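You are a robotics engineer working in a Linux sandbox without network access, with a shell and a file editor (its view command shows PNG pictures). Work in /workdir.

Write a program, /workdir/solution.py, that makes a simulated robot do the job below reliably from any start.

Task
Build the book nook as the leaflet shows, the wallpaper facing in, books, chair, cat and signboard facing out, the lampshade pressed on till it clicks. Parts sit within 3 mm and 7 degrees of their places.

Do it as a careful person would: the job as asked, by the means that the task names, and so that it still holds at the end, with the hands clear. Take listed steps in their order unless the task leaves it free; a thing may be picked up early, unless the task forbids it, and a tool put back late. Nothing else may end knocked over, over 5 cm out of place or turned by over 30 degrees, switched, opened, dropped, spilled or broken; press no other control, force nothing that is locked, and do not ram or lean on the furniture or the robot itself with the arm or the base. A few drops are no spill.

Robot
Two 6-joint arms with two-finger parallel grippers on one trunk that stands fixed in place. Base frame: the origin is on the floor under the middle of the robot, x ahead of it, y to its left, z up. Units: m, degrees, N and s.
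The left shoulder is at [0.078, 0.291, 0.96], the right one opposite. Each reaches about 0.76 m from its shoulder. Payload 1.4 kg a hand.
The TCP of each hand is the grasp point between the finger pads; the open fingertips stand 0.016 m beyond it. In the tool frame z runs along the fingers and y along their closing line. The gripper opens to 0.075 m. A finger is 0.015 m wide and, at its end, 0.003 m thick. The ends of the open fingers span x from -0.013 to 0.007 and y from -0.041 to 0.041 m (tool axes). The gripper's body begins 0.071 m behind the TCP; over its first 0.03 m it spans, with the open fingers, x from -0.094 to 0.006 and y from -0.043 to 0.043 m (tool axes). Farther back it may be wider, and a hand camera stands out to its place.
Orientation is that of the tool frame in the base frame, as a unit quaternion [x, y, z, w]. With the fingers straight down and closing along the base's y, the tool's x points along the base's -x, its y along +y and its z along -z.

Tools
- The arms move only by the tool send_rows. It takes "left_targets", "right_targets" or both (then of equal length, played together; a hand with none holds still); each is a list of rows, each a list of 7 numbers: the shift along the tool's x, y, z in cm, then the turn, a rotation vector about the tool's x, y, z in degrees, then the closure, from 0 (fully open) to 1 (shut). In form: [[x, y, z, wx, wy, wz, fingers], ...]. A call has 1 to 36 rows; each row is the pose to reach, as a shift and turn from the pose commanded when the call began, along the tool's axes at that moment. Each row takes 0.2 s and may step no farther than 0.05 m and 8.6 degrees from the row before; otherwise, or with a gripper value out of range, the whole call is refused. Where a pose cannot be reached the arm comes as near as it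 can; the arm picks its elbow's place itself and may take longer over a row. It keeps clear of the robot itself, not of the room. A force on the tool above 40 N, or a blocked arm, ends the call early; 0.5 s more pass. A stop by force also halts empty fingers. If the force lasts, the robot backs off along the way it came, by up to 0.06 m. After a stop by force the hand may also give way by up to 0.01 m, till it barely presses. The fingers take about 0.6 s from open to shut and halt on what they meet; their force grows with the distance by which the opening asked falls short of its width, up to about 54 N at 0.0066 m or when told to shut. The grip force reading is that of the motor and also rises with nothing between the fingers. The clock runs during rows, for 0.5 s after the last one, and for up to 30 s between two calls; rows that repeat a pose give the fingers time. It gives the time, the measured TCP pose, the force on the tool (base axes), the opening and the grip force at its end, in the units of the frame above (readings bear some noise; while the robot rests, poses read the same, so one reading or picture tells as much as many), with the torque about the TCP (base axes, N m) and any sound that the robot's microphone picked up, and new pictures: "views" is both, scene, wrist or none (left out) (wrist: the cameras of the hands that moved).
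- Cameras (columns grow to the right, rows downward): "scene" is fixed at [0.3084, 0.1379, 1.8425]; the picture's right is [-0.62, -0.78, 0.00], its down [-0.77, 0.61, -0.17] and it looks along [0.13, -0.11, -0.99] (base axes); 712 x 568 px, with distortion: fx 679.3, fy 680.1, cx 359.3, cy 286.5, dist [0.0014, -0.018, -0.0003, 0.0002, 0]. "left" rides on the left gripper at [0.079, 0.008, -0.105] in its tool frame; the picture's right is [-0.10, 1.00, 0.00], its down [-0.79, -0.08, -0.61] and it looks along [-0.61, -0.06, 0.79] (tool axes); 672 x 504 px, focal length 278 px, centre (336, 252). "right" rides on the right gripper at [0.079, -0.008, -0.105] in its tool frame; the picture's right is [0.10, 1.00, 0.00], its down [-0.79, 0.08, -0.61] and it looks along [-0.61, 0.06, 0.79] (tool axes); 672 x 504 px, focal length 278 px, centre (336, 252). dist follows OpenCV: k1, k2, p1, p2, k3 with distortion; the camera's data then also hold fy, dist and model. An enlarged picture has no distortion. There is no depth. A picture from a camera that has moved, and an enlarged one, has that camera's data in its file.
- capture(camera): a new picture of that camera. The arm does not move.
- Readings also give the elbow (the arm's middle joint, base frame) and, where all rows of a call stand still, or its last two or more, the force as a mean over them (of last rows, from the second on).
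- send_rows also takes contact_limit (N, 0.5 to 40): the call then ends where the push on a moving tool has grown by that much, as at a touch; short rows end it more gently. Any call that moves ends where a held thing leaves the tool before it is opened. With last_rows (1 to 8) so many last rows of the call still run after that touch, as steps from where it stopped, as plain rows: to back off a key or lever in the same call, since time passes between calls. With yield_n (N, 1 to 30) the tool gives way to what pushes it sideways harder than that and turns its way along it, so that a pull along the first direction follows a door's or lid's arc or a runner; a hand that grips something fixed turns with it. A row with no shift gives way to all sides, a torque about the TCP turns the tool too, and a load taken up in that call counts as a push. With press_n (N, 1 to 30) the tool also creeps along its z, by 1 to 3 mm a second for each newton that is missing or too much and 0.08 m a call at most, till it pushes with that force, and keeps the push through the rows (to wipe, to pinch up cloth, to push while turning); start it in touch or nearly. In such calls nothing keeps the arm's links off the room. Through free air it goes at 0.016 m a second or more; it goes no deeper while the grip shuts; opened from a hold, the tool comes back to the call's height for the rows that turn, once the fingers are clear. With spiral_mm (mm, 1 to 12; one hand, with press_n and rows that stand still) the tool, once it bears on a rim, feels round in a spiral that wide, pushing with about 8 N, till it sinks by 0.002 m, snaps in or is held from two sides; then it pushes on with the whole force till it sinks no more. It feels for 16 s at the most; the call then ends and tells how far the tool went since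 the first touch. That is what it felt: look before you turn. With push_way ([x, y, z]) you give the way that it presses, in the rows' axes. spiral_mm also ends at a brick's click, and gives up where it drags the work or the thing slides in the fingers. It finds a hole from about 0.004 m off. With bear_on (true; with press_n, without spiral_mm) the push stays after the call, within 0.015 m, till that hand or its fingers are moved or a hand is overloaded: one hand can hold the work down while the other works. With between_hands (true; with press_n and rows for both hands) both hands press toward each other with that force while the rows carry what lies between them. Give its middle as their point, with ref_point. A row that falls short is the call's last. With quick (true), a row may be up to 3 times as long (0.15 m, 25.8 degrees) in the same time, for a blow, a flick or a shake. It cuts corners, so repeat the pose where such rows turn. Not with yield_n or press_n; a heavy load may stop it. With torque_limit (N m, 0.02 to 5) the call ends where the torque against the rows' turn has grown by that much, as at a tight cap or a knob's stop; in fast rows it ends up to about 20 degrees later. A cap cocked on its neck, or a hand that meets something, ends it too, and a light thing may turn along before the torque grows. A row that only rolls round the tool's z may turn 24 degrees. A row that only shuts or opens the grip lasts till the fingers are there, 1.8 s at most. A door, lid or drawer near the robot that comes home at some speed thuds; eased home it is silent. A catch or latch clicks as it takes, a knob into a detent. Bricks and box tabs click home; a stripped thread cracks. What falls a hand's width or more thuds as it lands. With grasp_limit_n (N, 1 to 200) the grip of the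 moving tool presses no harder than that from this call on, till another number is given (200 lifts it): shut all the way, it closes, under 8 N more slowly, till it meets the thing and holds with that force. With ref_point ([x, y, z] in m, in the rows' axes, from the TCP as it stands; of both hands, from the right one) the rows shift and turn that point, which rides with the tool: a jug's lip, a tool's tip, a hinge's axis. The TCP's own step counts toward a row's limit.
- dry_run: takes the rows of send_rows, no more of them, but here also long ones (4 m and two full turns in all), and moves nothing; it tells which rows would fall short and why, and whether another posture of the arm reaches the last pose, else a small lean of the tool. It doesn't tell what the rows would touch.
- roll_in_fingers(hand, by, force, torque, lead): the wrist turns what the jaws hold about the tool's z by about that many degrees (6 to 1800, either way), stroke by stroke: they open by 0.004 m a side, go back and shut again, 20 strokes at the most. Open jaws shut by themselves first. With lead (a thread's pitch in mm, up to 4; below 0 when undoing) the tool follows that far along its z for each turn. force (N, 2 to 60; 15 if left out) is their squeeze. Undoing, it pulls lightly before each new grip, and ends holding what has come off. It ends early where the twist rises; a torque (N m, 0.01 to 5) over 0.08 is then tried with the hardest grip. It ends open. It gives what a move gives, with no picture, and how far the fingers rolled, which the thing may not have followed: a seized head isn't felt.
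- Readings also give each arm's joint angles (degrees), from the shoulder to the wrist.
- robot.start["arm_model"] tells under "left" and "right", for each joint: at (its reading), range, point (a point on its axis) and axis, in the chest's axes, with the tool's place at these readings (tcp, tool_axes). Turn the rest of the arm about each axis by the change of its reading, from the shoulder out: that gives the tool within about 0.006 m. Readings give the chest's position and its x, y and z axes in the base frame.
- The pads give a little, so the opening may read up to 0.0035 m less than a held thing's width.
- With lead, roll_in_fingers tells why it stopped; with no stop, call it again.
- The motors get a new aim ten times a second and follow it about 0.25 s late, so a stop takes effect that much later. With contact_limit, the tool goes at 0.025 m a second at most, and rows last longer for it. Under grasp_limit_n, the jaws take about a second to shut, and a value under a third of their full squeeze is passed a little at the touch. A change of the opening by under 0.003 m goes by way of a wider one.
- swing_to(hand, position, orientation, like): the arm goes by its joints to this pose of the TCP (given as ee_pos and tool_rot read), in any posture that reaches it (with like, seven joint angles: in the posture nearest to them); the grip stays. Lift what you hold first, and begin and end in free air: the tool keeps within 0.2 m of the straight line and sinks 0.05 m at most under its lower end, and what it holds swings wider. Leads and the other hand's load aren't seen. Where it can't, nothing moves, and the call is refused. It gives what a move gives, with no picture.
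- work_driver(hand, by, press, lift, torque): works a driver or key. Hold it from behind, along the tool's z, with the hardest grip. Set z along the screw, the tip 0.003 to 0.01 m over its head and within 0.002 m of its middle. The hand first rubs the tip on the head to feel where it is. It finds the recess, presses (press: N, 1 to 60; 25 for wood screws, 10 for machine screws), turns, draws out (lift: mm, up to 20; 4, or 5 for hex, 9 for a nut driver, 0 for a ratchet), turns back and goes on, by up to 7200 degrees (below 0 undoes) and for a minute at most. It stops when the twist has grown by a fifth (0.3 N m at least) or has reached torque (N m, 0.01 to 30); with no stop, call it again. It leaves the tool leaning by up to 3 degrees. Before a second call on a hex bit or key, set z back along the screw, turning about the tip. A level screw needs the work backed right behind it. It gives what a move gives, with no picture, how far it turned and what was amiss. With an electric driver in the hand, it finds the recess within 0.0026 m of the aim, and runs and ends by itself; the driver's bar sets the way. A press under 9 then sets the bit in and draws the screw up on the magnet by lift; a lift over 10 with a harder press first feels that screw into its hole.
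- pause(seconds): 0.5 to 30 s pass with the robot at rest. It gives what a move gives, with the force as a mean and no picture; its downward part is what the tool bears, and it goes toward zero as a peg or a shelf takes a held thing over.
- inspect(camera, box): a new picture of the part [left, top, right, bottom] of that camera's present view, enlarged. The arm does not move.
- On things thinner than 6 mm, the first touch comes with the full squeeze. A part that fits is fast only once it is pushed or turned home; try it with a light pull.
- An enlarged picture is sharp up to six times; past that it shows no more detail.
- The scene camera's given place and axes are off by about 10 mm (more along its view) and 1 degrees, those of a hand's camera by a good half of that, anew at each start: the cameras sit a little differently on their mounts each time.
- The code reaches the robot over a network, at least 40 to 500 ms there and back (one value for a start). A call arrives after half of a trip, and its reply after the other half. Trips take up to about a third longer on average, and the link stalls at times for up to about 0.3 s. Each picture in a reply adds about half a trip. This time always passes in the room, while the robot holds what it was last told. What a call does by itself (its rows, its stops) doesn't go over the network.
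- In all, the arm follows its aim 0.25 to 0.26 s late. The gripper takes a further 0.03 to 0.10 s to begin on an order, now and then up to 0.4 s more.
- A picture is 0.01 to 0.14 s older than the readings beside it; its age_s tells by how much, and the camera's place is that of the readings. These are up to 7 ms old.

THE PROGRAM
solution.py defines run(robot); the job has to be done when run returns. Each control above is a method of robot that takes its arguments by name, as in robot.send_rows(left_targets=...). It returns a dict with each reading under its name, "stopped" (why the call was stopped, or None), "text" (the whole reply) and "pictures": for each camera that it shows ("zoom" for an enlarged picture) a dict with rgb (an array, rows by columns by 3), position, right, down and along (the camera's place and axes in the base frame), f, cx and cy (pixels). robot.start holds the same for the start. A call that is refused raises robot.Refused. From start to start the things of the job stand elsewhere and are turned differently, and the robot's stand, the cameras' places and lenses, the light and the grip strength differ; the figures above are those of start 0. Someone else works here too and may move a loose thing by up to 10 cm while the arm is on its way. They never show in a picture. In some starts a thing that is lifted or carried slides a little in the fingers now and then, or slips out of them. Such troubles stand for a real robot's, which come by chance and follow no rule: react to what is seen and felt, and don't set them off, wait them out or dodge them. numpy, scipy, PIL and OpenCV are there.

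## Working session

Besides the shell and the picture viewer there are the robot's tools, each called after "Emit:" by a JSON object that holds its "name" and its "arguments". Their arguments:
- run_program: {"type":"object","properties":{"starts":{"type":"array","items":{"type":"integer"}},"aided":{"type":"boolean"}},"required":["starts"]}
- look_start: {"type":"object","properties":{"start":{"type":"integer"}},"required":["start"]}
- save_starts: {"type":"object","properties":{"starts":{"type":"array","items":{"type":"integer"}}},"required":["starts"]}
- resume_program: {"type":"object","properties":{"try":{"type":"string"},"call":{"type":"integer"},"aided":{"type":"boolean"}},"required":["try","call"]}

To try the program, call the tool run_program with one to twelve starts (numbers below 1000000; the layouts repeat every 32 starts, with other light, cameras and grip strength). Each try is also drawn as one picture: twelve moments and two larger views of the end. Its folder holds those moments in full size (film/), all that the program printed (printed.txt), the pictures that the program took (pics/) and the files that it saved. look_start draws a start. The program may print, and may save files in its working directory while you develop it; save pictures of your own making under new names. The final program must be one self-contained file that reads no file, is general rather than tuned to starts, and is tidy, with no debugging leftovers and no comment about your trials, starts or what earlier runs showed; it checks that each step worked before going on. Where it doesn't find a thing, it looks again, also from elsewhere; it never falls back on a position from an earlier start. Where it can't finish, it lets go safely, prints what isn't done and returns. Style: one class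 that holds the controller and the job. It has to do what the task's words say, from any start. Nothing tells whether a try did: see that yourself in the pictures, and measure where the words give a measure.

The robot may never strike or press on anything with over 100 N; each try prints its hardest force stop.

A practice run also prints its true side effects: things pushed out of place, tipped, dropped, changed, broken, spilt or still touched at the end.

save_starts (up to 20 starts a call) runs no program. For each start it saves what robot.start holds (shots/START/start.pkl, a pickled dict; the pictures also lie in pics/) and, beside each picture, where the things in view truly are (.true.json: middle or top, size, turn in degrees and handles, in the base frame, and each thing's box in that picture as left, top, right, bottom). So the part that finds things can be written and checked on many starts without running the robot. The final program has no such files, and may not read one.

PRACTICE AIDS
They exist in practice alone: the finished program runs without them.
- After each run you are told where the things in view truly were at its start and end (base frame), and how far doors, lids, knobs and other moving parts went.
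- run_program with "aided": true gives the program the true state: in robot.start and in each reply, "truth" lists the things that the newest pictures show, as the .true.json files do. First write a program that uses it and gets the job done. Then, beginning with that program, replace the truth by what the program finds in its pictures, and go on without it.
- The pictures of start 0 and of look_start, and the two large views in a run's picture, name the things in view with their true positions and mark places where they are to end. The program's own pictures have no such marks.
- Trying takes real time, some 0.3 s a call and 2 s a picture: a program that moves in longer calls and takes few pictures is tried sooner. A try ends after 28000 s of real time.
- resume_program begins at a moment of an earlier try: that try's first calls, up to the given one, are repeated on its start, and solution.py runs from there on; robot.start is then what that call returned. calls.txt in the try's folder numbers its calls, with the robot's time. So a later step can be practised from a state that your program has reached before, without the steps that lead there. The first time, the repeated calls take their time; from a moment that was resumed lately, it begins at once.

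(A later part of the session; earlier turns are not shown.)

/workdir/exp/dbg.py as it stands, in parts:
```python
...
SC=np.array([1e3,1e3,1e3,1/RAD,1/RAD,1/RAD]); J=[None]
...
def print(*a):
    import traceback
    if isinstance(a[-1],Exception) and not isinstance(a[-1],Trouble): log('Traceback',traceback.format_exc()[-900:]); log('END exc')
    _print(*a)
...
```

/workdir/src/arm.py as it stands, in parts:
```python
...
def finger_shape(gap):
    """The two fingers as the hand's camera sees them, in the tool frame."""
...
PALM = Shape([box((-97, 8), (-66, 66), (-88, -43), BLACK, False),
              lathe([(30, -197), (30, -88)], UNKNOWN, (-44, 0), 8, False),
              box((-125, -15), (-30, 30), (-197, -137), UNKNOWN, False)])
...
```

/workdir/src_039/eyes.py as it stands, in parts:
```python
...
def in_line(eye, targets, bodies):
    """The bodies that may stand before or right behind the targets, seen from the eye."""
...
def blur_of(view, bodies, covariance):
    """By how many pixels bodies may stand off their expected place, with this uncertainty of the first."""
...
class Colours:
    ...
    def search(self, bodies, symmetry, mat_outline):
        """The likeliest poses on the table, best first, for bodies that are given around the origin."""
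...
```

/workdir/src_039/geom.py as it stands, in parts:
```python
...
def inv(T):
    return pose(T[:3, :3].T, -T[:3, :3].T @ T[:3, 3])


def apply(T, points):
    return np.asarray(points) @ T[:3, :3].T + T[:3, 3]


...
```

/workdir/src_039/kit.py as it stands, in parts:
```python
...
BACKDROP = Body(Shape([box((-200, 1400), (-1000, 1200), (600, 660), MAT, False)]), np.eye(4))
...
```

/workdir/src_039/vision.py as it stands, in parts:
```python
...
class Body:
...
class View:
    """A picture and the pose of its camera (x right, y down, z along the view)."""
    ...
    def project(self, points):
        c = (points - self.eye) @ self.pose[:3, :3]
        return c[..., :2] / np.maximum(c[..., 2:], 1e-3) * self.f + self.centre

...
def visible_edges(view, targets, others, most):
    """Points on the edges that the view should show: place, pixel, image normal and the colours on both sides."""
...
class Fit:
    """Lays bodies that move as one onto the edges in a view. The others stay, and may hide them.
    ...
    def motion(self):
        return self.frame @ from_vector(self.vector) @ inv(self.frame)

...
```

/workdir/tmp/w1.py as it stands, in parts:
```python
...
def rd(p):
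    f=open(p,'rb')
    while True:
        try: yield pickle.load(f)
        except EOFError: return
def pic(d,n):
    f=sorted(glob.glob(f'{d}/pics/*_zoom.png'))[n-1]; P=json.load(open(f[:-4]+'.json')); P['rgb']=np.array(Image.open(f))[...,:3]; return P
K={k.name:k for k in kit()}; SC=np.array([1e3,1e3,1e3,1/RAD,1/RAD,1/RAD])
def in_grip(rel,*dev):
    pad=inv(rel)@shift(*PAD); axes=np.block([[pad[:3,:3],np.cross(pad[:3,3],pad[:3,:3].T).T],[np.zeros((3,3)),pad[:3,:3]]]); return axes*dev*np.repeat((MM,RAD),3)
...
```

View /workdir/tmp/a.png

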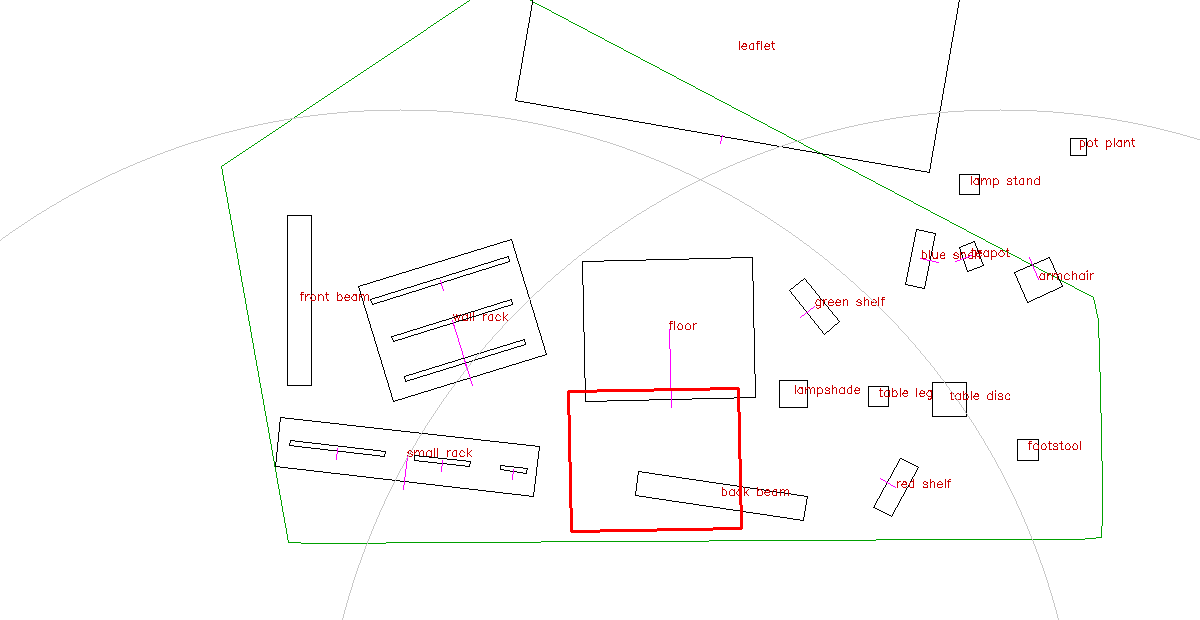

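View /workdir/tmp/a106.png

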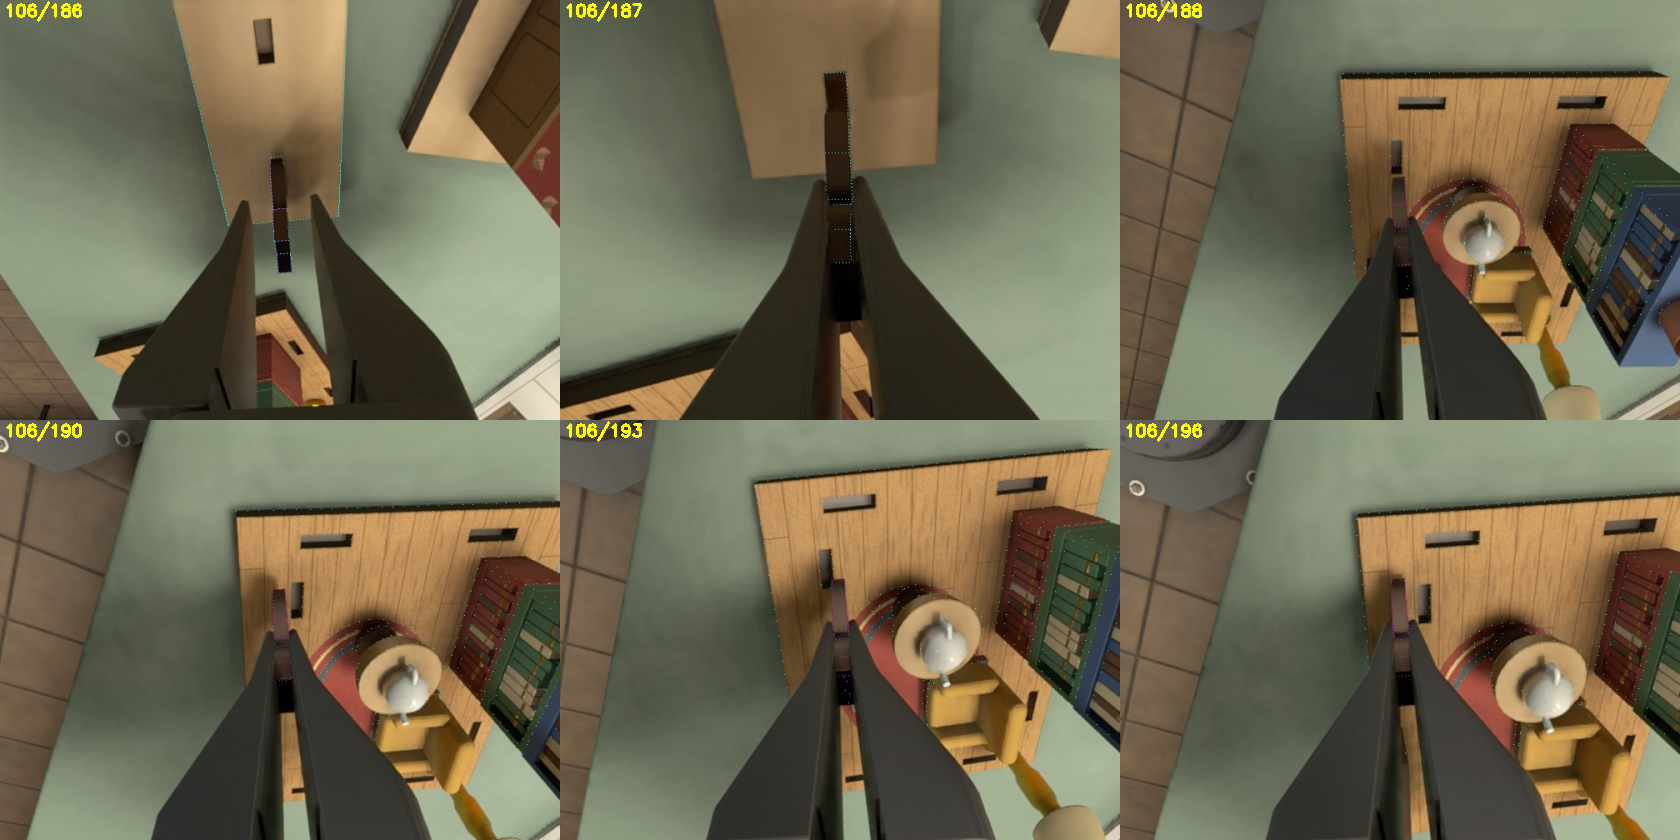

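```bash
cd /workdir && sed -n '/^def mat_balance/,/^def books_in_front/p' src/eyes.py | head -70; grep -n "def outline_of_mat" -A22 src/*.py | cut -d- -f3-; grep -n "def cat_shape" -A16 src/kit.py; cat > tmp/t14.py <<'E'
exec(open('/workdir/tmp/w1.py').read().split("if __name__")[0])
d='/workdir/runs/039_start106'; F={(f['n'],f['name']):f for f in rd(d+'/fits.pkl')}
k=K['cat']; g=F[186,'cat']; rel=inv(g['cam'])@g['pose']; ims=[]
for n in (187,188,190,193,196):
    f=F[n,'cat']; v=View(pic(d,n),f['cam'],f['balance'])
    for at in (f['cam']@rel,f['pose']):
        b=[Body(k.shape,at)]; others=in_line(v.eye,b,[Body(K[q].shape,T) for q,T in f['others']]+[Body(finger_shape(f['hand'][1]),f['hand'][0]),Body(PALM,f['hand'][0])])+[BACKDROP]
        base=in_grip(inv(f['hand'][0])@at,.8,.9,.8,1.2,2,1.5); c=base@base.T
        fit=Fit(v,b,c,others).search(int(np.clip(3*blur_of(v,b,c),6,90))); print(n,f'{fit.support:.2f}',fit.count,(fit.vector*SC).round(1))
        im=(255*(v.rgb[:,:,::-1]/255)**0.5).astype(np.uint8); s=2 if n==187 else 4; im=cv2.resize(im,None,fx=s,fy=s,interpolation=cv2.INTER_CUBIC)
        px=visible_edges(v,[Body(k.shape,fit.motion@at)],others,900)[1]
        for u in px: cv2.circle(im,tuple(np.int32((u+.5)*s)),1,(255,255,0),-1)
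        m=np.int32((v.project(apply(f['cam']@rel,(0,0,.02)))+.5)*s); im=cv2.copyMakeBorder(im,500,500,500,500,0); m+=500; ims.append(im[m[1]-420:m[1]+420,m[0]-80:m[0]+80])
cv2.imwrite('/workdir/tmp/a.png',np.hstack(ims))
im=pic('/workdir/runs/039_start101',1)['rgb']; cv2.imwrite('/workdir/tmp/b.png',im[:,:,::-1])
E
python3 tmp/t14.py
```

```text
def mat_balance(view):
    """What has to be added to a view's log colours to give the mat, the commonest colour on the table, its own."""
    pixels = view.project(np.dstack(np.meshgrid(np.arange(0.3, 0.66, 0.01), np.arange(-0.3, 0.5, 0.01), TABLE_Z)))
    level = logs(view.sample(pixels))[view.inside(pixels)]
    level = level[(level.mean(1) > 4) & (np.abs(chroma(level) - chroma(logs(MAT))) < 0.4).all(1)]
    if len(level) < 30:
        return None
    alike = (np.abs(chroma(level) - chroma(level[::5, None])) < 0.05).all(2)
    return logs(MAT) - np.median(level[alike[np.argmax(alike.sum(1))]], 0)


def likeness(level, paint, width=0.1, sheens=(0, 20, 50)):
    """How well log colours agree with a paint, lit or shaded, with or without a sheen: from 0 to 1."""
    red, green, blue = np.moveaxis(level, -1, 0)
    bright = (red + green + blue) / 3
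    variance = width ** 2 + (3.5 * np.exp(-bright)) ** 2
    misses = [((red - green - r + g) ** 2 + (blue - green - b + g) ** 2) / variance
              + (np.maximum(np.abs(bright - (r + g + b) / 3 + 0.2) - 0.55, 0) / 0.25) ** 2
              for r, g, b in [logs(np.add(paint, sheen)) for sheen in sheens]]
    return np.exp(-0.5 * np.min(misses, 0))


class Colours:
    """Judges by the colours in a view whether bodies stand at a place. What known bodies cover says nothing."""

    def __init__(self, view, known):
        self.view, self.level = view, logs(view.smooth) + view.balance
        self.mat = likeness(self.level, MAT, 0.055, (0,))
        covered = np.zeros(self.mat.shape, np.uint8)
        for points in [apply(body.pose, solid.points) for body in known for solid in body.shape.solids]:
            if ((points - view.eye) @ view.pose[:3, 2]).max() > 0.02:
                outline = cv2.convexHull(np.int32(np.clip(view.project(points), -2e4, 2e4) + 0.5))
                cv2.fillConvexPoly(covered, outline, 1)
                cv2.polylines(covered, [outline], True, 1, 2)
        self.open = np.pad(1 - covered[1:-1, 1:-1], 1).astype(np.float32)
        self.maps = {}

    def agreement(self, paint):
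        """A map that is high where the view has this paint; a paint of -1 is the mat, and of 0 any other."""
        if paint not in self.maps:
            like = likeness(self.level, paint) if paint[0] > 0 else 0.6
            self.maps[paint] = (self.open * (self.mat if paint[0] < 0 else (1 - self.mat) * like)).ravel()
        return self.maps[paint]

    def cells(self, points, motions):
        """The numbers of the pixels that show each point after each motion."""
        view = self.view
        rows = np.float32((inv(view.pose) @ motions)[:, :3].transpose(1, 0, 2)).reshape(-1, 4)
        *sides, depth = rows.dot(np.float32(np.c_[points, np.ones(len(points))].T)).reshape(3, len(motions), -1)
        column, row = (np.clip(side / np.maximum(depth, 1e-3) * f + centre + 0.5, 0, size - 1).astype(np.int32)
                       for side, f, centre, size in zip(sides, view.f.tolist(), view.centre.tolist(), view.size.tolist()))
        return row * int(view.size[0]) + column

    def template(self, bodies, count):
        """Points on the bodies as the view would show them, with their paints, and on a rim of mat around them."""
        points = np.concatenate([apply(body.pose, body.shape.points) for body in bodies])
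        rim = 3 * MM + 0.04 * np.ptp(points, axis=0).max()
        pixels = self.view.project(np.concatenate([points + rim * way for way in np.r_[np.eye(3), -np.eye(3)]]))
        pixels = np.clip(pixels, -self.view.size, 2 * self.view.size)
        area = max(cv2.contourArea(cv2.convexHull(np.float32(pixels))), 1)
        ticks = [np.arange(a, b + 1, math.sqrt(area / (4 * count))) for a, b in zip(pixels.min(0), pixels.max(0))]
        rays = self.view.rays(np.stack(np.meshgrid(*ticks), -1).reshape(-1, 2))
        depth, paints, _ = cast(self.view.eye, rays, bodies)
        grown = cast(self.view.eye, rays, bodies, -rim)[0]
        inner, random = np.isfinite(depth), np.random.default_rng(0)
        paints, depth = np.where(inner[:, None], np.nan_to_num(paints), -1), np.where(inner, depth, grown)
        some = np.concatenate([random.permutation(np.flatnonzero(k))[:count] for k in (inner, np.isfinite(grown) & ~inner)])
        return self.view.eye + rays[some] * depth[some, None], paints[some]

    def scores(self, bodies, motions=np.eye(4)[None], count=130):
src/eyes.py:160:def outline_of_mat(view):
    """Corners of the mat, as far as the view shows it."""
    mat = np.uint8(likeness(logs(view.smooth) + view.balance, MAT, 0.06, (0,)) > 0.4)
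    _, labels, stats, _ = cv2.connectedComponentsWithStats(cv2.morphologyEx(mat, cv2.MORPH_OPEN, np.ones((5, 5))))
    areas = stats[1:, cv2.CC_STAT_AREA]
    pixels = np.argwhere(np.isin(labels, 1 + np.flatnonzero(areas > 0.08 * areas.max())))[:, ::-1]
    return view.on_level(cv2.convexHull(np.float32(pixels))[:, 0], TABLE_Z)[:, :2]


def bounds(outline):
    return rectangle(*(outline.min(0) + outline.max(0)) / 2, *np.ptp(outline, axis=0))


def inside(outline, points):
    """How far points lie inside a convex outline, seen from above."""
    planes = ConvexHull(outline).equations
    return -(points[..., :2] @ planes[:, :2].T + planes[:, 2]).max(-1)


def books_in_front(view, shelf):
    """Whether the books are at a shelf's -y, judged by the long side that the view shows."""
    side = np.sign(apply(inv(shelf), view.eye)[1])
    points = np.stack(np.meshgrid(np.linspace(-22, 22, 60), side * 9.95, np.linspace(10, 22, 7)), -1)[0] * MM
135:def cat_shape():
136-    belly = np.maximum(ellipse(0, 8, 5.1, 9), (-9, 0))
137-    paint = plywood((150, 92, 35), (belly, (150, 138, 112)))
138-    body = mirrored([(11.9, 0), (13.5, 8.2), (12.9, 13.9), (10.5, 20), (6.2, 24.5)])
139-    head = mirrored([(6.2, 24.5), (8.3, 27), (8.9, 29.8), (8.2, 35.9), (3.2, 37.3)])
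140-    ears = [[(8.2 * side, 35.9), (8 * side, 41.9), (3.2 * side, 37.3)] for side in (-1, 1)]
141-    return Shape([plate(outline, paint) for outline in [body, head] + ears] + [tab(0, 16)],
142-                 marks([belly[np.r_[-10:0, 1:43]]], 1, -PLY / 2, -1))
143-
144-
145-def beam_shape():
146-    slots = [rectangle(x, 0, 5.5, 15.2) for x in (-75, 75)] + [rectangle(0, 0, 31, 5.5)]
147-    paint = coat((125, 90, 70), 2, 1, *[(slot, UNKNOWN) for slot in slots], rest=lambda n: (60, 42, 32))
148-    return Shape([box((-85, 85), (-12, 12), (0, 8.8), paint)], marks(slots, 2, 8.8, 1))
149-
150-
151-def leaflet_shape():
187 0.14 62 [ 0.8  0.1 -0.3  0.1 -0.8 -0.4]
187 0.09 58 [-1.7  0.6  0.1 -0.   1.7 -0.3]
188 0.05 86 [-0.8  1.4 -0.4  1.1  0.2 -1. ]
188 0.10 63 [ 1.6  1.7  0.1  0.9 -1.9 -0.9]
190 0.02 110 [-0.7  0.4 -0.5  0.2  0.4 -0.3]
190 0.03 89 [ 1.2  0.   0.2  0.3 -1.1  0.1]
193 0.19 95 [ 0.1  0.6 -0.1 -0.8 -0.2 -1.4]
193 0.07 77 [-0.4 -0.3 -0.1  0.9  0.2 -0.3]
196 0.13 56 [-1.  -0.9 -0.5 -0.3  0.6  0.3]
196 0.14 67 [ 1.7  0.6  0.1 -0.4 -2.2 -0.3]
```

View /workdir/tmp/a.png

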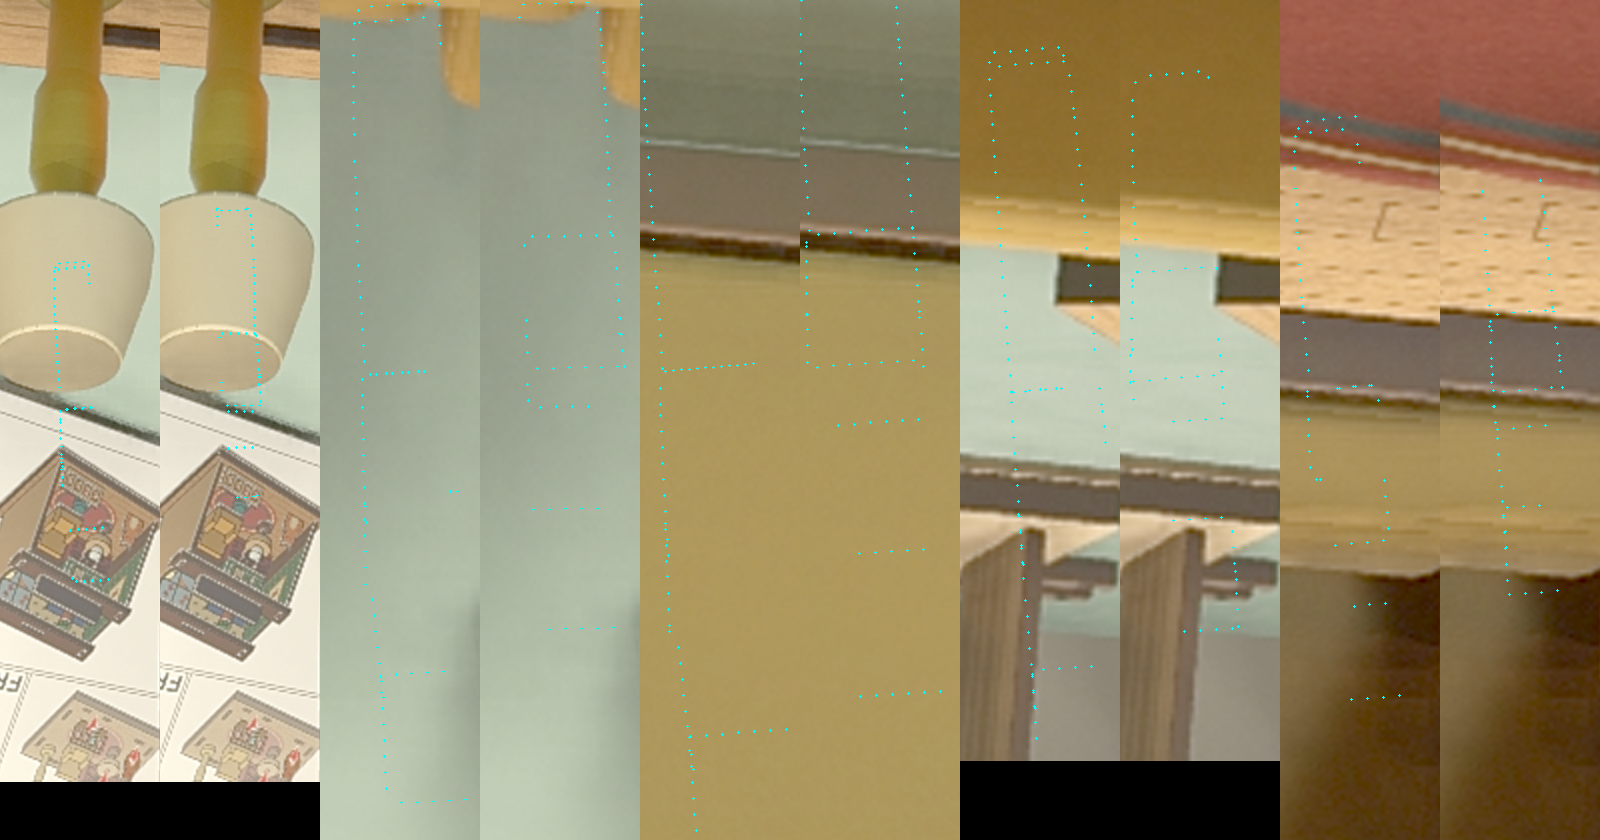

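View /workdir/tmp/b.png

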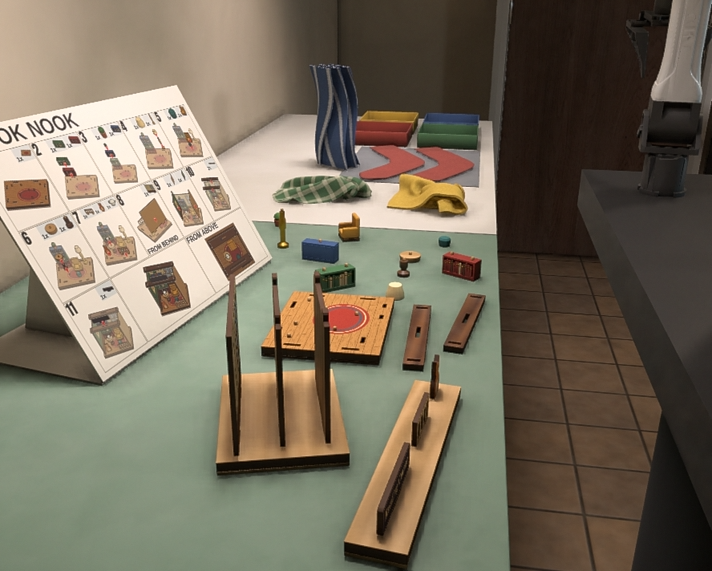

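```bash
cd /workdir && sed -i "s|f=sorted(glob.glob(f'{d}/pics/\*_zoom.png'))\[n-1\]|f=sorted(glob.glob(f'{d}/pics/*_zoom.png'),key=lambda p:int(p.split('/')[-1].split('_')[0]))[n-1]|" tmp/w1.py && python3 tmp/t14.py; for f in runs/03[6789]_start*/log.txt; do awk -v f=$f '/> take/{t=($0~/cat|railing|signboard/); n=0; s=""} t&&/fit p.* (cat|railing|signboard) /{ if($0~/sd \[ *[0-9.]+ +[0-9.]+ +6\.[0-9]/){ l=$0; sub(/ sd.*/,"",l); print f, p2, p1, l } p2=p1; p1=$5 } /> mount/{t=0}' $f; done | cut -c6-150
```

```text
187 0.67 84 [ 1.2  0.3  1.5  0.5 -2.2  0.5]
187 0.68 103 [-0.8  0.4  0.9  0.2  0.2  1.7]
188 0.90 54 [0.4 0.5 0.7 1.6 0.7 1. ]
188 0.78 50 [-0.3 -0.   0.5 -0.3  0.3  0.6]
190 0.85 67 [ 1.5 -0.   0.7  0.5 -1.2 -0.1]
190 0.86 58 [ 0.3  0.2 -0.4 -0.  -0.2  1.1]
193 0.82 41 [ 1.5 -0.1 -0.2 -0.5 -3.4 -0.8]
193 0.88 62 [-0.   0.3  0.1  0.3  0.2  0.8]
196 0.93 58 [ 1.5  0.1  0.7 -0.2 -1.   0.4]
196 0.85 60 [ 0.1  0.   0.4  0.1 -0.3  0. ]
037_start15/log.txt 0.88 0.89       fit p165 l cat 0.82 n81 d [-1.1  0.3 -1.5 -0.1  3.9 -0.6]
037_start19/log.txt 0.77 0.77       fit p159 l railing 0.77 n138 d [-0.2  0.2  1.3  0.3 -0.   0.2]
037_start19/log.txt 0.68 0.42       fit p167 l cat 0.43 n177 d [-0.5  0.8  0.3  1.1 -0.1  2.6]
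037_start19/log.txt 0.87 0.90       fit p222 l signboard 0.91 n69 d [-0.3 -0.6  0.9 -1.4  0.4  0.2]
037_start20/log.txt 0.67 0.78       fit p217 l cat 0.68 n74 d [-1.1 -0.1 -2.7  0.8  3.3  0.5]
037_start49/log.txt 0.72 0.73       fit p152 l railing 0.69 n68 d [ 0.14  0.01 -0.22 -0.07 -0.27  0.13]
037_start49/log.txt 0.71 0.70       fit p159 l cat 0.70 n78 d [ 1.1 -0.2  0.1 -0.2 -1.4 -0.7]
037_start64/log.txt 0.82 0.82       fit p148 l railing 0.83 n81 d [-0.12  0.27  0.07 -0.13  0.01  0.04]
037_start64/log.txt 0.72 0.71       fit p155 l cat 0.71 n126 d [ 0.7  0.1 -0.1 -0.2 -1.  -0. ]
037_start64/log.txt 0.88 0.87       fit p212 l signboard 0.88 n98 d [-1.   0.1  1.5 -0.1  1.2 -0.1]
037_start68/log.txt 0.88 0.87       fit p177 l railing 0.88 n68 d [-1.2 -0.1  0.6 -0.7  0.4  0.5]
037_start68/log.txt 0.81 0.80       fit p184 l cat 0.82 n71 d [-1.2 -0.2 -0.4 -0.2 -0.2  2.4]
037_start70/log.txt 0.82 0.78       fit p157 l railing 0.77 n59 d [-1.1  0.   0.4 -0.1  0.5  0. ]
037_start70/log.txt 0.76 0.78       fit p164 l cat 0.77 n105 d [-0.7  0.2 -0.7  0.8 -0.4  0.1]
037_start71/log.txt 0.84 0.82       fit p145 l railing 0.83 n66 d [ 0.44 -0.42 -0.48 -0.09 -0.39  0.35]
037_start71/log.txt 0.67 0.60       fit p152 l cat 0.60 n86 d [ 0.5 -0.5  0.3 -0.  -1.   0.1]
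037_start72/log.txt 0.69 0.73       fit p189 l railing 0.73 n58 d [-0.6  0.3  0.1  0.6  0.3 -0.1]
037_start72/log.txt 0.65 0.63       fit p198 l cat 0.63 n86 d [ 0.6 -0.2  0.5 -0.2 -0.6 -0.9]
037_start75/log.txt 0.64 0.65       fit p176 l railing 0.66 n61 d [ 0.7  0.  -1.3  0.2 -0.2  0.3]
037_start75/log.txt 0.52 0.52       fit p184 l cat 0.51 n79 d [ 0.7 -0.1  0.1 -0.1 -1.3  0.5]
037_start75/log.txt 0.83 0.83       fit p250 l signboard 0.83 n61 d [-0.28 -0.   -0.42 -0.13  0.08  0.14]
038_start21/log.txt 0.75 0.75       fit p191 l cat 0.75 n80 d [ 0.5  -0.07  0.19  0.24 -0.38 -0.1 ]
038_start22/log.txt 0.79 0.83       fit p145 l railing 0.83 n66 d [ 0.2 -0.  -0.7  0.5 -0.4 -0.2]
038_start22/log.txt 0.72 0.68       fit p153 l cat 0.70 n92 d [ 0.3 -0.2  0.1  0.3 -0.9 -1.1]
038_start23/log.txt 0.82 0.85       fit p147 l railing 0.84 n68 d [-0.5 -0.2 -0.5  0.1 -0.3  0.1]
038_start23/log.txt 0.49 0.79       fit p154 l cat 0.83 n69 d [ 0.2 -0.3 -5.9 -0.3  1.   0.2]
038_start24/log.txt 0.85 0.87       fit p155 l railing 0.87 n65 d [ 0.7  0.  -0.2 -0.  -0.7  0.1]
038_start24/log.txt 0.79 0.80       fit p162 l cat 0.80 n77 d [ 0.8 -0.3 -0.  -0.4 -1.4 -0.4]
038_start25/log.txt 0.89 0.96       fit p144 l railing 0.94 n59 d [-1.  -0.1  0.  -0.   0.8  0. ]
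038_start25/log.txt 0.71 0.68       fit p151 l cat 0.67 n173 d [ 2.6  0.2  0.9 -0.4 -2.7 -2. ]
038_start26/log.txt 0.55 0.56       fit p150 l cat 0.54 n104 d [-0.1  0.5  0.8  0.6 -1.2  0.5]
038_start28/log.txt 0.78 0.77       fit p147 l cat 0.77 n110 d [ 1.4  0.1  0.   0.  -2.   0.6]
038_start29/log.txt 0.80 0.72       fit p155 l cat 0.79 n82 d [-0.1 -0.2 -0.8  0.4 -1.1  0.6]
038_start30/log.txt 0.68 0.67       fit p141 l railing 0.68 n84 d [-0.5  0.4 -0.1  0.3 -0.5  0. ]
038_start30/log.txt 0.63 0.61       fit p148 l cat 0.60 n117 d [ 0.7  0.3  0.1 -0.  -1.1  0.3]
038_start31/log.txt 0.89 0.87       fit p141 l railing 0.87 n72 d [ 0.3  0.1 -0.2  0.5  0.3  0.2]
038_start31/log.txt 0.62 0.62       fit p149 l cat 0.61 n112 d [-0.5  0.1  1.1 -0.  -0.5 -0. ]
039_start105/log.txt 0.88 0.86       fit p181 l railing 0.84 n66 d [ 0.21  0.06 -0.24  0.34  0.08  0.21]
039_start105/log.txt 0.79 0.83       fit p188 l cat 0.85 n65 d [ 0.1  0.   0.5  0.1 -1.1  0.4]
039_start106/log.txt 0.89 0.85       fit p177 l railing 0.86 n70 d [-0.   0.2 -0.   0.6 -0.1  0. ]
039_start106/log.txt 0.68 0.67       fit p187 l cat 0.78 n89 d [ -0.8  -0.9 -13.3   0.   -3.   -5.1]
039_start108/log.txt 0.84 0.88       fit p157 l cat 0.90 n74 d [-0.3 -0.2 -0.7 -0.4 -1.2  1.5]
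039_start109/log.txt 0.83 0.81       fit p146 l railing 0.81 n93 d [-0.28  0.13  0.4   0.21  0.14 -0.  ]
039_start109/log.txt 0.89 0.87       fit p153 l cat 0.87 n89 d [ 0.5  0.1  0.2  0.2 -1.5  0.3]
039_start81/log.txt 0.85 0.83       fit p145 l railing 0.83 n59 d [-0.4 -0.5 -1.2 -0.6 -0.2  0.2]
039_start81/log.txt 0.75 0.73       fit p152 l cat 0.73 n84 d [-1.   0.   0.6  0.2  0.5  0.7]
039_start91/log.txt 0.88 0.77       fit p165 l cat 0.78 n96 d [-0.6  0.4 -1.   0.5 -1.5  0.2]
039_start98/log.txt 0.89 0.89       fit p153 l railing 0.89 n67 d [-0.1 -0.1 -0.8  0.6 -0.5 -0.3]
039_start98/log.txt 0.76 0.69       fit p160 l cat 0.69 n100 d [ 0.6 -0.2 -0.2 -0.1 -0.6 -0. ]
```

View /workdir/tmp/a.png

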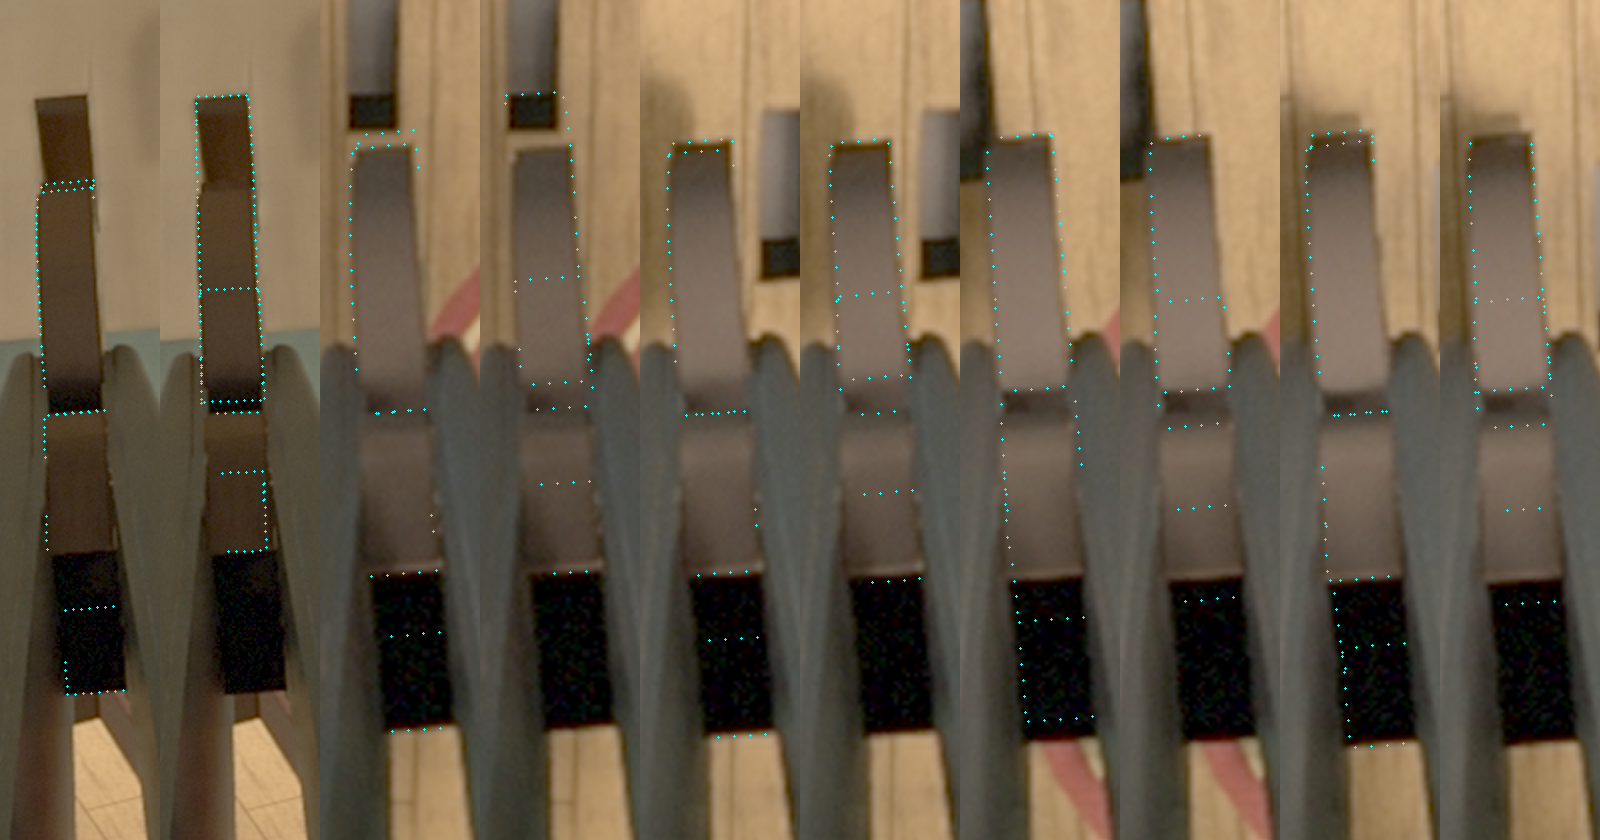

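```bash
cd /workdir && grep -B7 "TROUBLE the floor is not" runs/039_start105/log.txt | cut -c1-140; grep -B5 "TROUBLE the clock wall has" runs/039_start91/log.txt | cut -c1-140; grep -A400 "> mount front beam" runs/039_start108/log.txt | grep "look p\|WATCH\|TROUBLE\|APPROVE\|> " | cut -c1-130 | head -50; grep -n "def fence" -B1 -A10 src/arm.py; grep -n "def around" -A6 src/*.py;  sed -n '/def easiest/,/+6p' src/job.py 2>/dev/null; grep -n "def easiest" -A7 src/job.py
```

```text
      fit p93 r blue shelf 0.83 n132 d [ 0.23 -0.05  0.03  0.07 -0.29  0.16] sd [0.5  0.18 0.42 0.29 0.27 0.2 ] 0.0s
      fit p93 r blue shelf 0.82 n131 d [ 0.29 -0.14  0.03  0.01 -0.38  0.33] sd [2.2 0.8 2.7 2.  6.  3.6] 0.1s
      fit p93 r blue shelf 0.83 n131 d [ 0.29 -0.14  0.03 -0.01 -0.38  0.34] sd [2.2 0.8 6.1 2.  6.  3.6] 0.1s
    look p93 blue shelf before [-3.2  2.8 17.6  0.2 -0.1 -0.3] after [-2.   0.5 19.4  0.4 -0.1 -0.2] 
      fit p94 r floor 0.20 n424 d [-0.4  1.4 -0.8  0.2  0.1  0.2] sd [1.5 1.7 1.4 0.2 0.2 0.3] 0.1s
      fit p94 r floor 0.23 n432 d [-10.3   4.2   2.4   0.1   0.5   0.8] sd [4.3 4.4 1.4 0.2 0.2 2. ] 0.1s
      fit p94 r floor 0.20 n450 d [-16.7   8.9   1.7  -0.3   0.3  -5.5] sd [20.1 20.1  1.4  0.2  0.2  6. ] 0.2s
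!! TROUBLE the floor is not where it was t406 c202 p94
--
    recognise floor 1.54 [392.8  69.6 755.  -97.1]
      fit p96 s floor 0.94 n535 d [-0.1 -0.1  0.5  0.  -0.   0. ] sd [5.6 5.5 0.6 0.1 0.1 3.7] 0.1s
  > explore [] t418 c207 cpu67
> mount blue shelf gap 19 in hand [ -6.1  -0.2 -29.   35.6   0.1 176.2] t418 c207 cpu67
      fit p97 r floor 0.13 n423 d [-2.2 -1.6  0.4  0.   0.1  0.2] sd [1.8 2.1 1.8 0.3 0.3 0.3] 0.1s
      fit p97 r floor 0.17 n421 d [ 4.5 -3.7  0.2  0.1 -0.2 -2.3] sd [4.4 4.5 1.8 0.3 0.3 2. ] 0.1s
      fit p97 r floor 0.31 n423 d [22.1 -7.1 -9.5 -0.2 -1.2  5.1] sd [20.1 20.1  1.8  0.3  0.3  6. ] 0.1s
!! TROUBLE the floor is not where it was t431 c210 p97
--
      fit p100 r blue shelf 0.85 n133 d [ 0.24  0.08  0.17  0.04 -0.1   0.15] sd [0.47 0.18 0.4  0.28 0.27 0.19] 0.0s
      fit p100 r blue shelf 0.85 n130 d [ 0.27  0.01  0.19  0.02 -0.13  0.32] sd [2.2 0.8 2.7 2.  6.  3.6] 0.1s
      fit p100 r blue shelf 0.85 n130 d [ 0.27  0.01  0.19  0.02 -0.13  0.32] sd [2.2 0.8 6.1 2.  6.  3.6] 0.1s
    look p100 blue shelf before [ 3.5 -3.5 11.8 -1.2 -3.   0.2] after [-4.1  4.1 27.9  1.1 -0.5 -0. ] 
      fit p101 r floor 0.20 n412 d [ 1.7  3.4 -2.2  0.2 -0.1 -0.2] sd [1.3 1.6 1.1 0.2 0.2 0.2] 0.1s
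      fit p101 r floor 0.21 n434 d [-4.8  4.8 -3.3 -0.  -0.3  1.7] sd [4.2 4.3 1.1 0.2 0.2 2. ] 0.1s
      fit p101 r floor 0.18 n423 d [-27.8  19.4   1.5   0.1   0.2   3.5] sd [20.  20.1  1.1  0.2  0.2  6. ] 0.2s
!! TROUBLE the floor is not where it was t458 c220 p101
  > take left clock wall lean 7.5 head 180 skew 0 [ 496.   260.2  755.1 -111.2] t1092 c567 cpu102
      fit p216 l clock wall 0.46 n216 d [ 0.1 -0.9 -1.4 -2.3  1.7  0. ] sd [1.4 1.3 1.1 1.  1.  0.4] 0.1s
      fit p216 l clock wall 0.94 n340 d [ 0.5 -0.6 -0.1 -4.3 -1.1 -0.1] sd [1.5 1.4 1.1 2.7 1.  0.6] 0.1s
      fit p216 l wall rack 0.95 n469 d [-0.9 -0.  -0.9 -0.1  0.2  0.1] sd [0.7 0.6 0.5 0.1 0.1 0.2] 0.0s
      fit p216 l clock wall 0.98 n348 d [ 0.  -0.  -0.  -0.   0.6  0.1] sd [0.29 0.18 0.34 0.11 0.14 0.11] 0.0s
!! TROUBLE the clock wall has moved t1094 c569 p216
> mount front beam gap 22.9 in hand [   3.3    0.1  -18.2    4.5   -0.7 -179.6] t995 c482 cpu89
    look p195 front beam before [-0.8 -2.1 24.6 -0.2 -3.1 -0.1] after [-2.6 -2.4 25.6 -0.3 -2.1 -0.1] 
    look p196 front beam before [-4.  -0.1 18.2  0.  -4.4 -0.2] after [-3.6 -0.9 18.3 -0.2 -3.9 -0.1] 
    look p197 front beam before [-5.7 -0.1  1.3 -0.2  1.3  0.2] after [-4.8 -0.4  1.2 -0.4  1.4 -0.1] 
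    look p198 front beam before [-7.4 -2.2 17.3 -0.1 -3.4 -0.2] after [-8.7 -2.3 17.5 -0.3 -3.  -0.1] 
    look p199 front beam before [-10.8  -3.7  16.   -0.5  -3.   -0.2] after [-10.9  -3.9  15.2  -0.4  -3.   -0.1] 
    look p200 front beam before [-8.4 -3.  16.  -0.3 -3.4  0. ] after [-8.2 -3.2 16.1 -0.3 -3.2  0.1] 
    look p201 front beam before [-10.   -3.    7.6  -0.8   2.9  -0. ] after [-7.8 -3.5  8.7 -0.9  3.7  0.3] 
    WATCH p201 front beam before [-8.4 -4.2 27.6 -1.1  4.   0.2] after [-8.4 -4.2 27.6 -1.1  4.   0.2]
    look p202 front beam before [-19.   -8.8  13.8  -1.7  -1.   -0.1] after [-21.4  -8.8  13.5  -1.8  -0.8  -0.3] 
    look p203 front beam before [-15.5  -7.2  15.1  -1.2  -1.4  -0.1] after [-16.3  -7.   14.7  -1.4  -1.2  -0.2] 
    look p204 front beam before [-15.   -6.8  14.1  -1.3  -1.5   0. ] after [-15.5  -6.6  13.6  -1.1  -1.2   0. ] 
    look p205 front beam before [-9.5 -1.9  7.2 -0.6  2.9  0.2] after [-8.1 -2.5  8.6 -0.3  3.4  0.3] 
    look p206 front beam before [-24.2 -12.4  12.5  -2.4   0.1  -0. ] after [-26.  -12.5  12.2  -2.8   0.6  -0.1] 
    look p207 front beam before [-22.3 -13.3  12.   -2.6   0.1   0. ] after [-23.  -13.   11.7  -2.8   0.   -0.1] 
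    look p208 front beam before [-23.3 -14.2  11.4  -2.5   0.3   0.2] after [-24.2 -14.1  11.3  -2.9   0.6   0. ] 
    look p209 front beam before [-9.1 -4.9  7.7 -1.   2.8  0.2] after [-7.3 -5.5  8.6 -1.   3.5  0.7] 
    look p210 front beam before [-34.8 -15.8  10.2  -4.1   2.6  -0.1] after [-35.9 -16.4   9.8  -4.5   2.8  -0.1] 
    look p211 front beam before [-32.6 -16.6  10.1  -4.1   2.4  -0. ] after [-33.3 -16.7   9.6  -4.2   2.3  -0.2] 
    look p212 front beam before [-33.3 -15.7   9.4  -3.6   2.6   0.1] after [-34.5 -15.6   9.   -3.6   2.7   0.2] 
    look p213 front beam before [-7.2 -3.3  7.7 -1.2  2.3  0.2] after [-7.5 -3.8  8.  -1.2  2.   0.1] 
    WATCH p213 front beam before [-5.8 -3.  24.5 -1.   1.6  0.1] after [-5.8 -3.  24.5 -1.   1.6  0.1]
    look p214 front beam before [-32.8 -16.9  10.6  -3.6   2.4   0.2] after [-33.6 -17.3  10.6  -3.7   2.8   0.3] 
    look p215 front beam before [-31.9 -16.3   9.8  -3.5   2.3   0. ] after [-32.4 -16.1   9.   -3.3   2.5   0.1] 
    look p216 front beam before [-31.8 -16.4   9.4  -3.6   2.2   0. ] after [-32.1 -16.6   8.8  -3.4   2.5  -0.1] 
    look p217 front beam before [-5.9 -2.8  7.4 -0.9  1.9  0.1] after [-6.3 -3.5  7.9 -0.9  1.5  0.3] 
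    look p218 front beam before [-30.4 -18.6  11.2  -3.6   2.    0.3] after [-31.5 -18.3  11.7  -3.8   2.3   0.1] 
    look p219 front beam before [-33.2 -20.4   8.6  -3.8   2.4   0.4] after [-33.8 -19.7   7.6  -3.6   2.5   0.3] 
    look p220 front beam before [-32.  -19.6   8.4  -3.7   2.3   0.4] after [-32.3 -19.3   7.7  -3.5   2.5   0.5] 
    look p221 front beam before [ -1.6 -11.6   5.2  -2.2   0.4   0.1] after [ -1.2 -13.5   4.2  -2.3   0.4   0.6] 
    look p222 front beam before [-29.2 -10.7  11.2  -3.2   1.6  -0.1] after [-30.  -10.   12.9  -3.2   1.9  -0.3] 
    look p223 front beam before [-30.3 -12.1   9.3  -3.2   1.7   0.1] after [-31.  -11.6   9.2  -3.1   1.9  -0.1] 
    look p224 front beam before [-29.3 -12.3   9.4  -3.1   1.7  -0.1] after [-30.  -11.7   9.5  -3.    1.9  -0.2] 
    look p225 front beam before [-7.6 -0.8  8.1 -1.1  2.3  0.3] after [-7.1 -1.   7.6 -1.4  2.   0.4] 
  > set_down [ 280. -140.  740.   90.] 750 t1337 c623 cpu114
    > let_go t1346 c627 cpu114
!! TROUBLE the front beam does not go into its seat t1350 c630 p227
> review t1352 c631 cpu114
  > explore [] t1363 c634 cpu115
> take left front beam lean 7.5 head 180 skew 0 [278.6 -47.6 740.1  89.7] t1363 c634 cpu115
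> mount front beam gap 22.7 in hand [   3.     0.1  -21.   -10.4   -0.1 -179.7] t1383 c643 cpu115
    look p232 front beam before [ 2.7  0.5 26.4  0.2 -4.4 -0.1] after [ 2.1  1.5 27.8 -0.3 -4.9 -0.4] 
    look p233 front beam before [-0.3  1.8 19.   0.7 -5.2  0.1] after [-0.1  1.6 19.   0.6 -5.7  0. ] 
    look p234 front beam before [-0.4  0.5 18.9  0.8 -5.4 -0.2] after [-0.2  0.7 18.1  0.8 -5.8 -0.4] 
    look p235 front beam before [-1.2  1.8 17.2  1.  -5.5 -0.1] after [-1.5  2.  17.3  1.3 -5.6 -0.2] 
    look p236 front beam before [ 1.9  1.5  0.6 -0.2 -0.6 -0.1] after [ 1.4  0.6  0.7 -0.3 -0.8 -0.1] 
  > let_go t1419 c660 cpu119
    APPROVE p237 front beam True [-0.8  0.2  0.1 -0.1 -0.4  0.1]
> take left signboard lean 15 head 180 skew 0 [300.  407.6 754.5 -80.2] t1424 c663 cpu120
> mount signboard gap 4.2 in hand [  -2.7    0.2  -27.1  -23.6    0.4 -178.4] t1441 c671 cpu120
155-    @property
156:    def fence(self):
157-        """A tall body around the whole arm and onward, seen from above."""
158-        out = turn(2, self.angles[0])[:3, :3]
159-        links = self.base + np.array([(x, y, 0) for x in (0, 0.9) for y in (-0.06, 0.06)]) @ out.T
160-        points = np.r_[links, apply(self.pose, np.r_[palm_cloud(0.03), finger_cloud(0.03)])][:, :2] / MM
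161-        outline = points[ConvexHull(points).vertices]
162-        return Body(Shape([Solid([(x, y, z) for x, y in outline for z in (700, 1500)], UNKNOWN, False)]), np.eye(4))
163-
164-    def motor_angles(self, poses):
165-        """The readings at which the tool will truly have these poses, if it goes there from where it is."""
166-        values, drift, slop = (self.belief[key] for key in self.keys)
src/room.py:233:def around(at, xs, ys, angles):
src/room.py-234-    """Poses that are shifted and turned from this one, by millimetres and degrees."""
src/room.py-235-    return np.array([shift(x * MM, y * MM) @ at @ turn(2, angle * RAD) for x in xs for y in ys for angle in angles])
src/room.py-236-
src/room.py-237-
src/room.py-238-def footprint(*bodies):
src/room.py-239-    return cv2.convexHull(np.float32(np.concatenate([apply(body.pose, body.shape.corners)[:, :2] for body in bodies])))[:, 0]
695:    def easiest(self, arm, places, extra=0.0):
696-        """The number of the place at which the held part, as it lies in the hand, is easiest to put."""
697-        tools = places @ inv(arm.load.relative)
698-        costs = reach_costs(arm, places, inv(arm.load.relative)) + extra
699-        some = np.argsort(costs)[:60]
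700-        gaps = np.full(len(some), round(arm.gap + 2 * SLACK - MM, 3))
701-        return some[np.argmin(costs[some] + np.minimum(room_costs(arm, tools[some], gaps, self.bodies([arm.load]))[0], 20))]
702-
```

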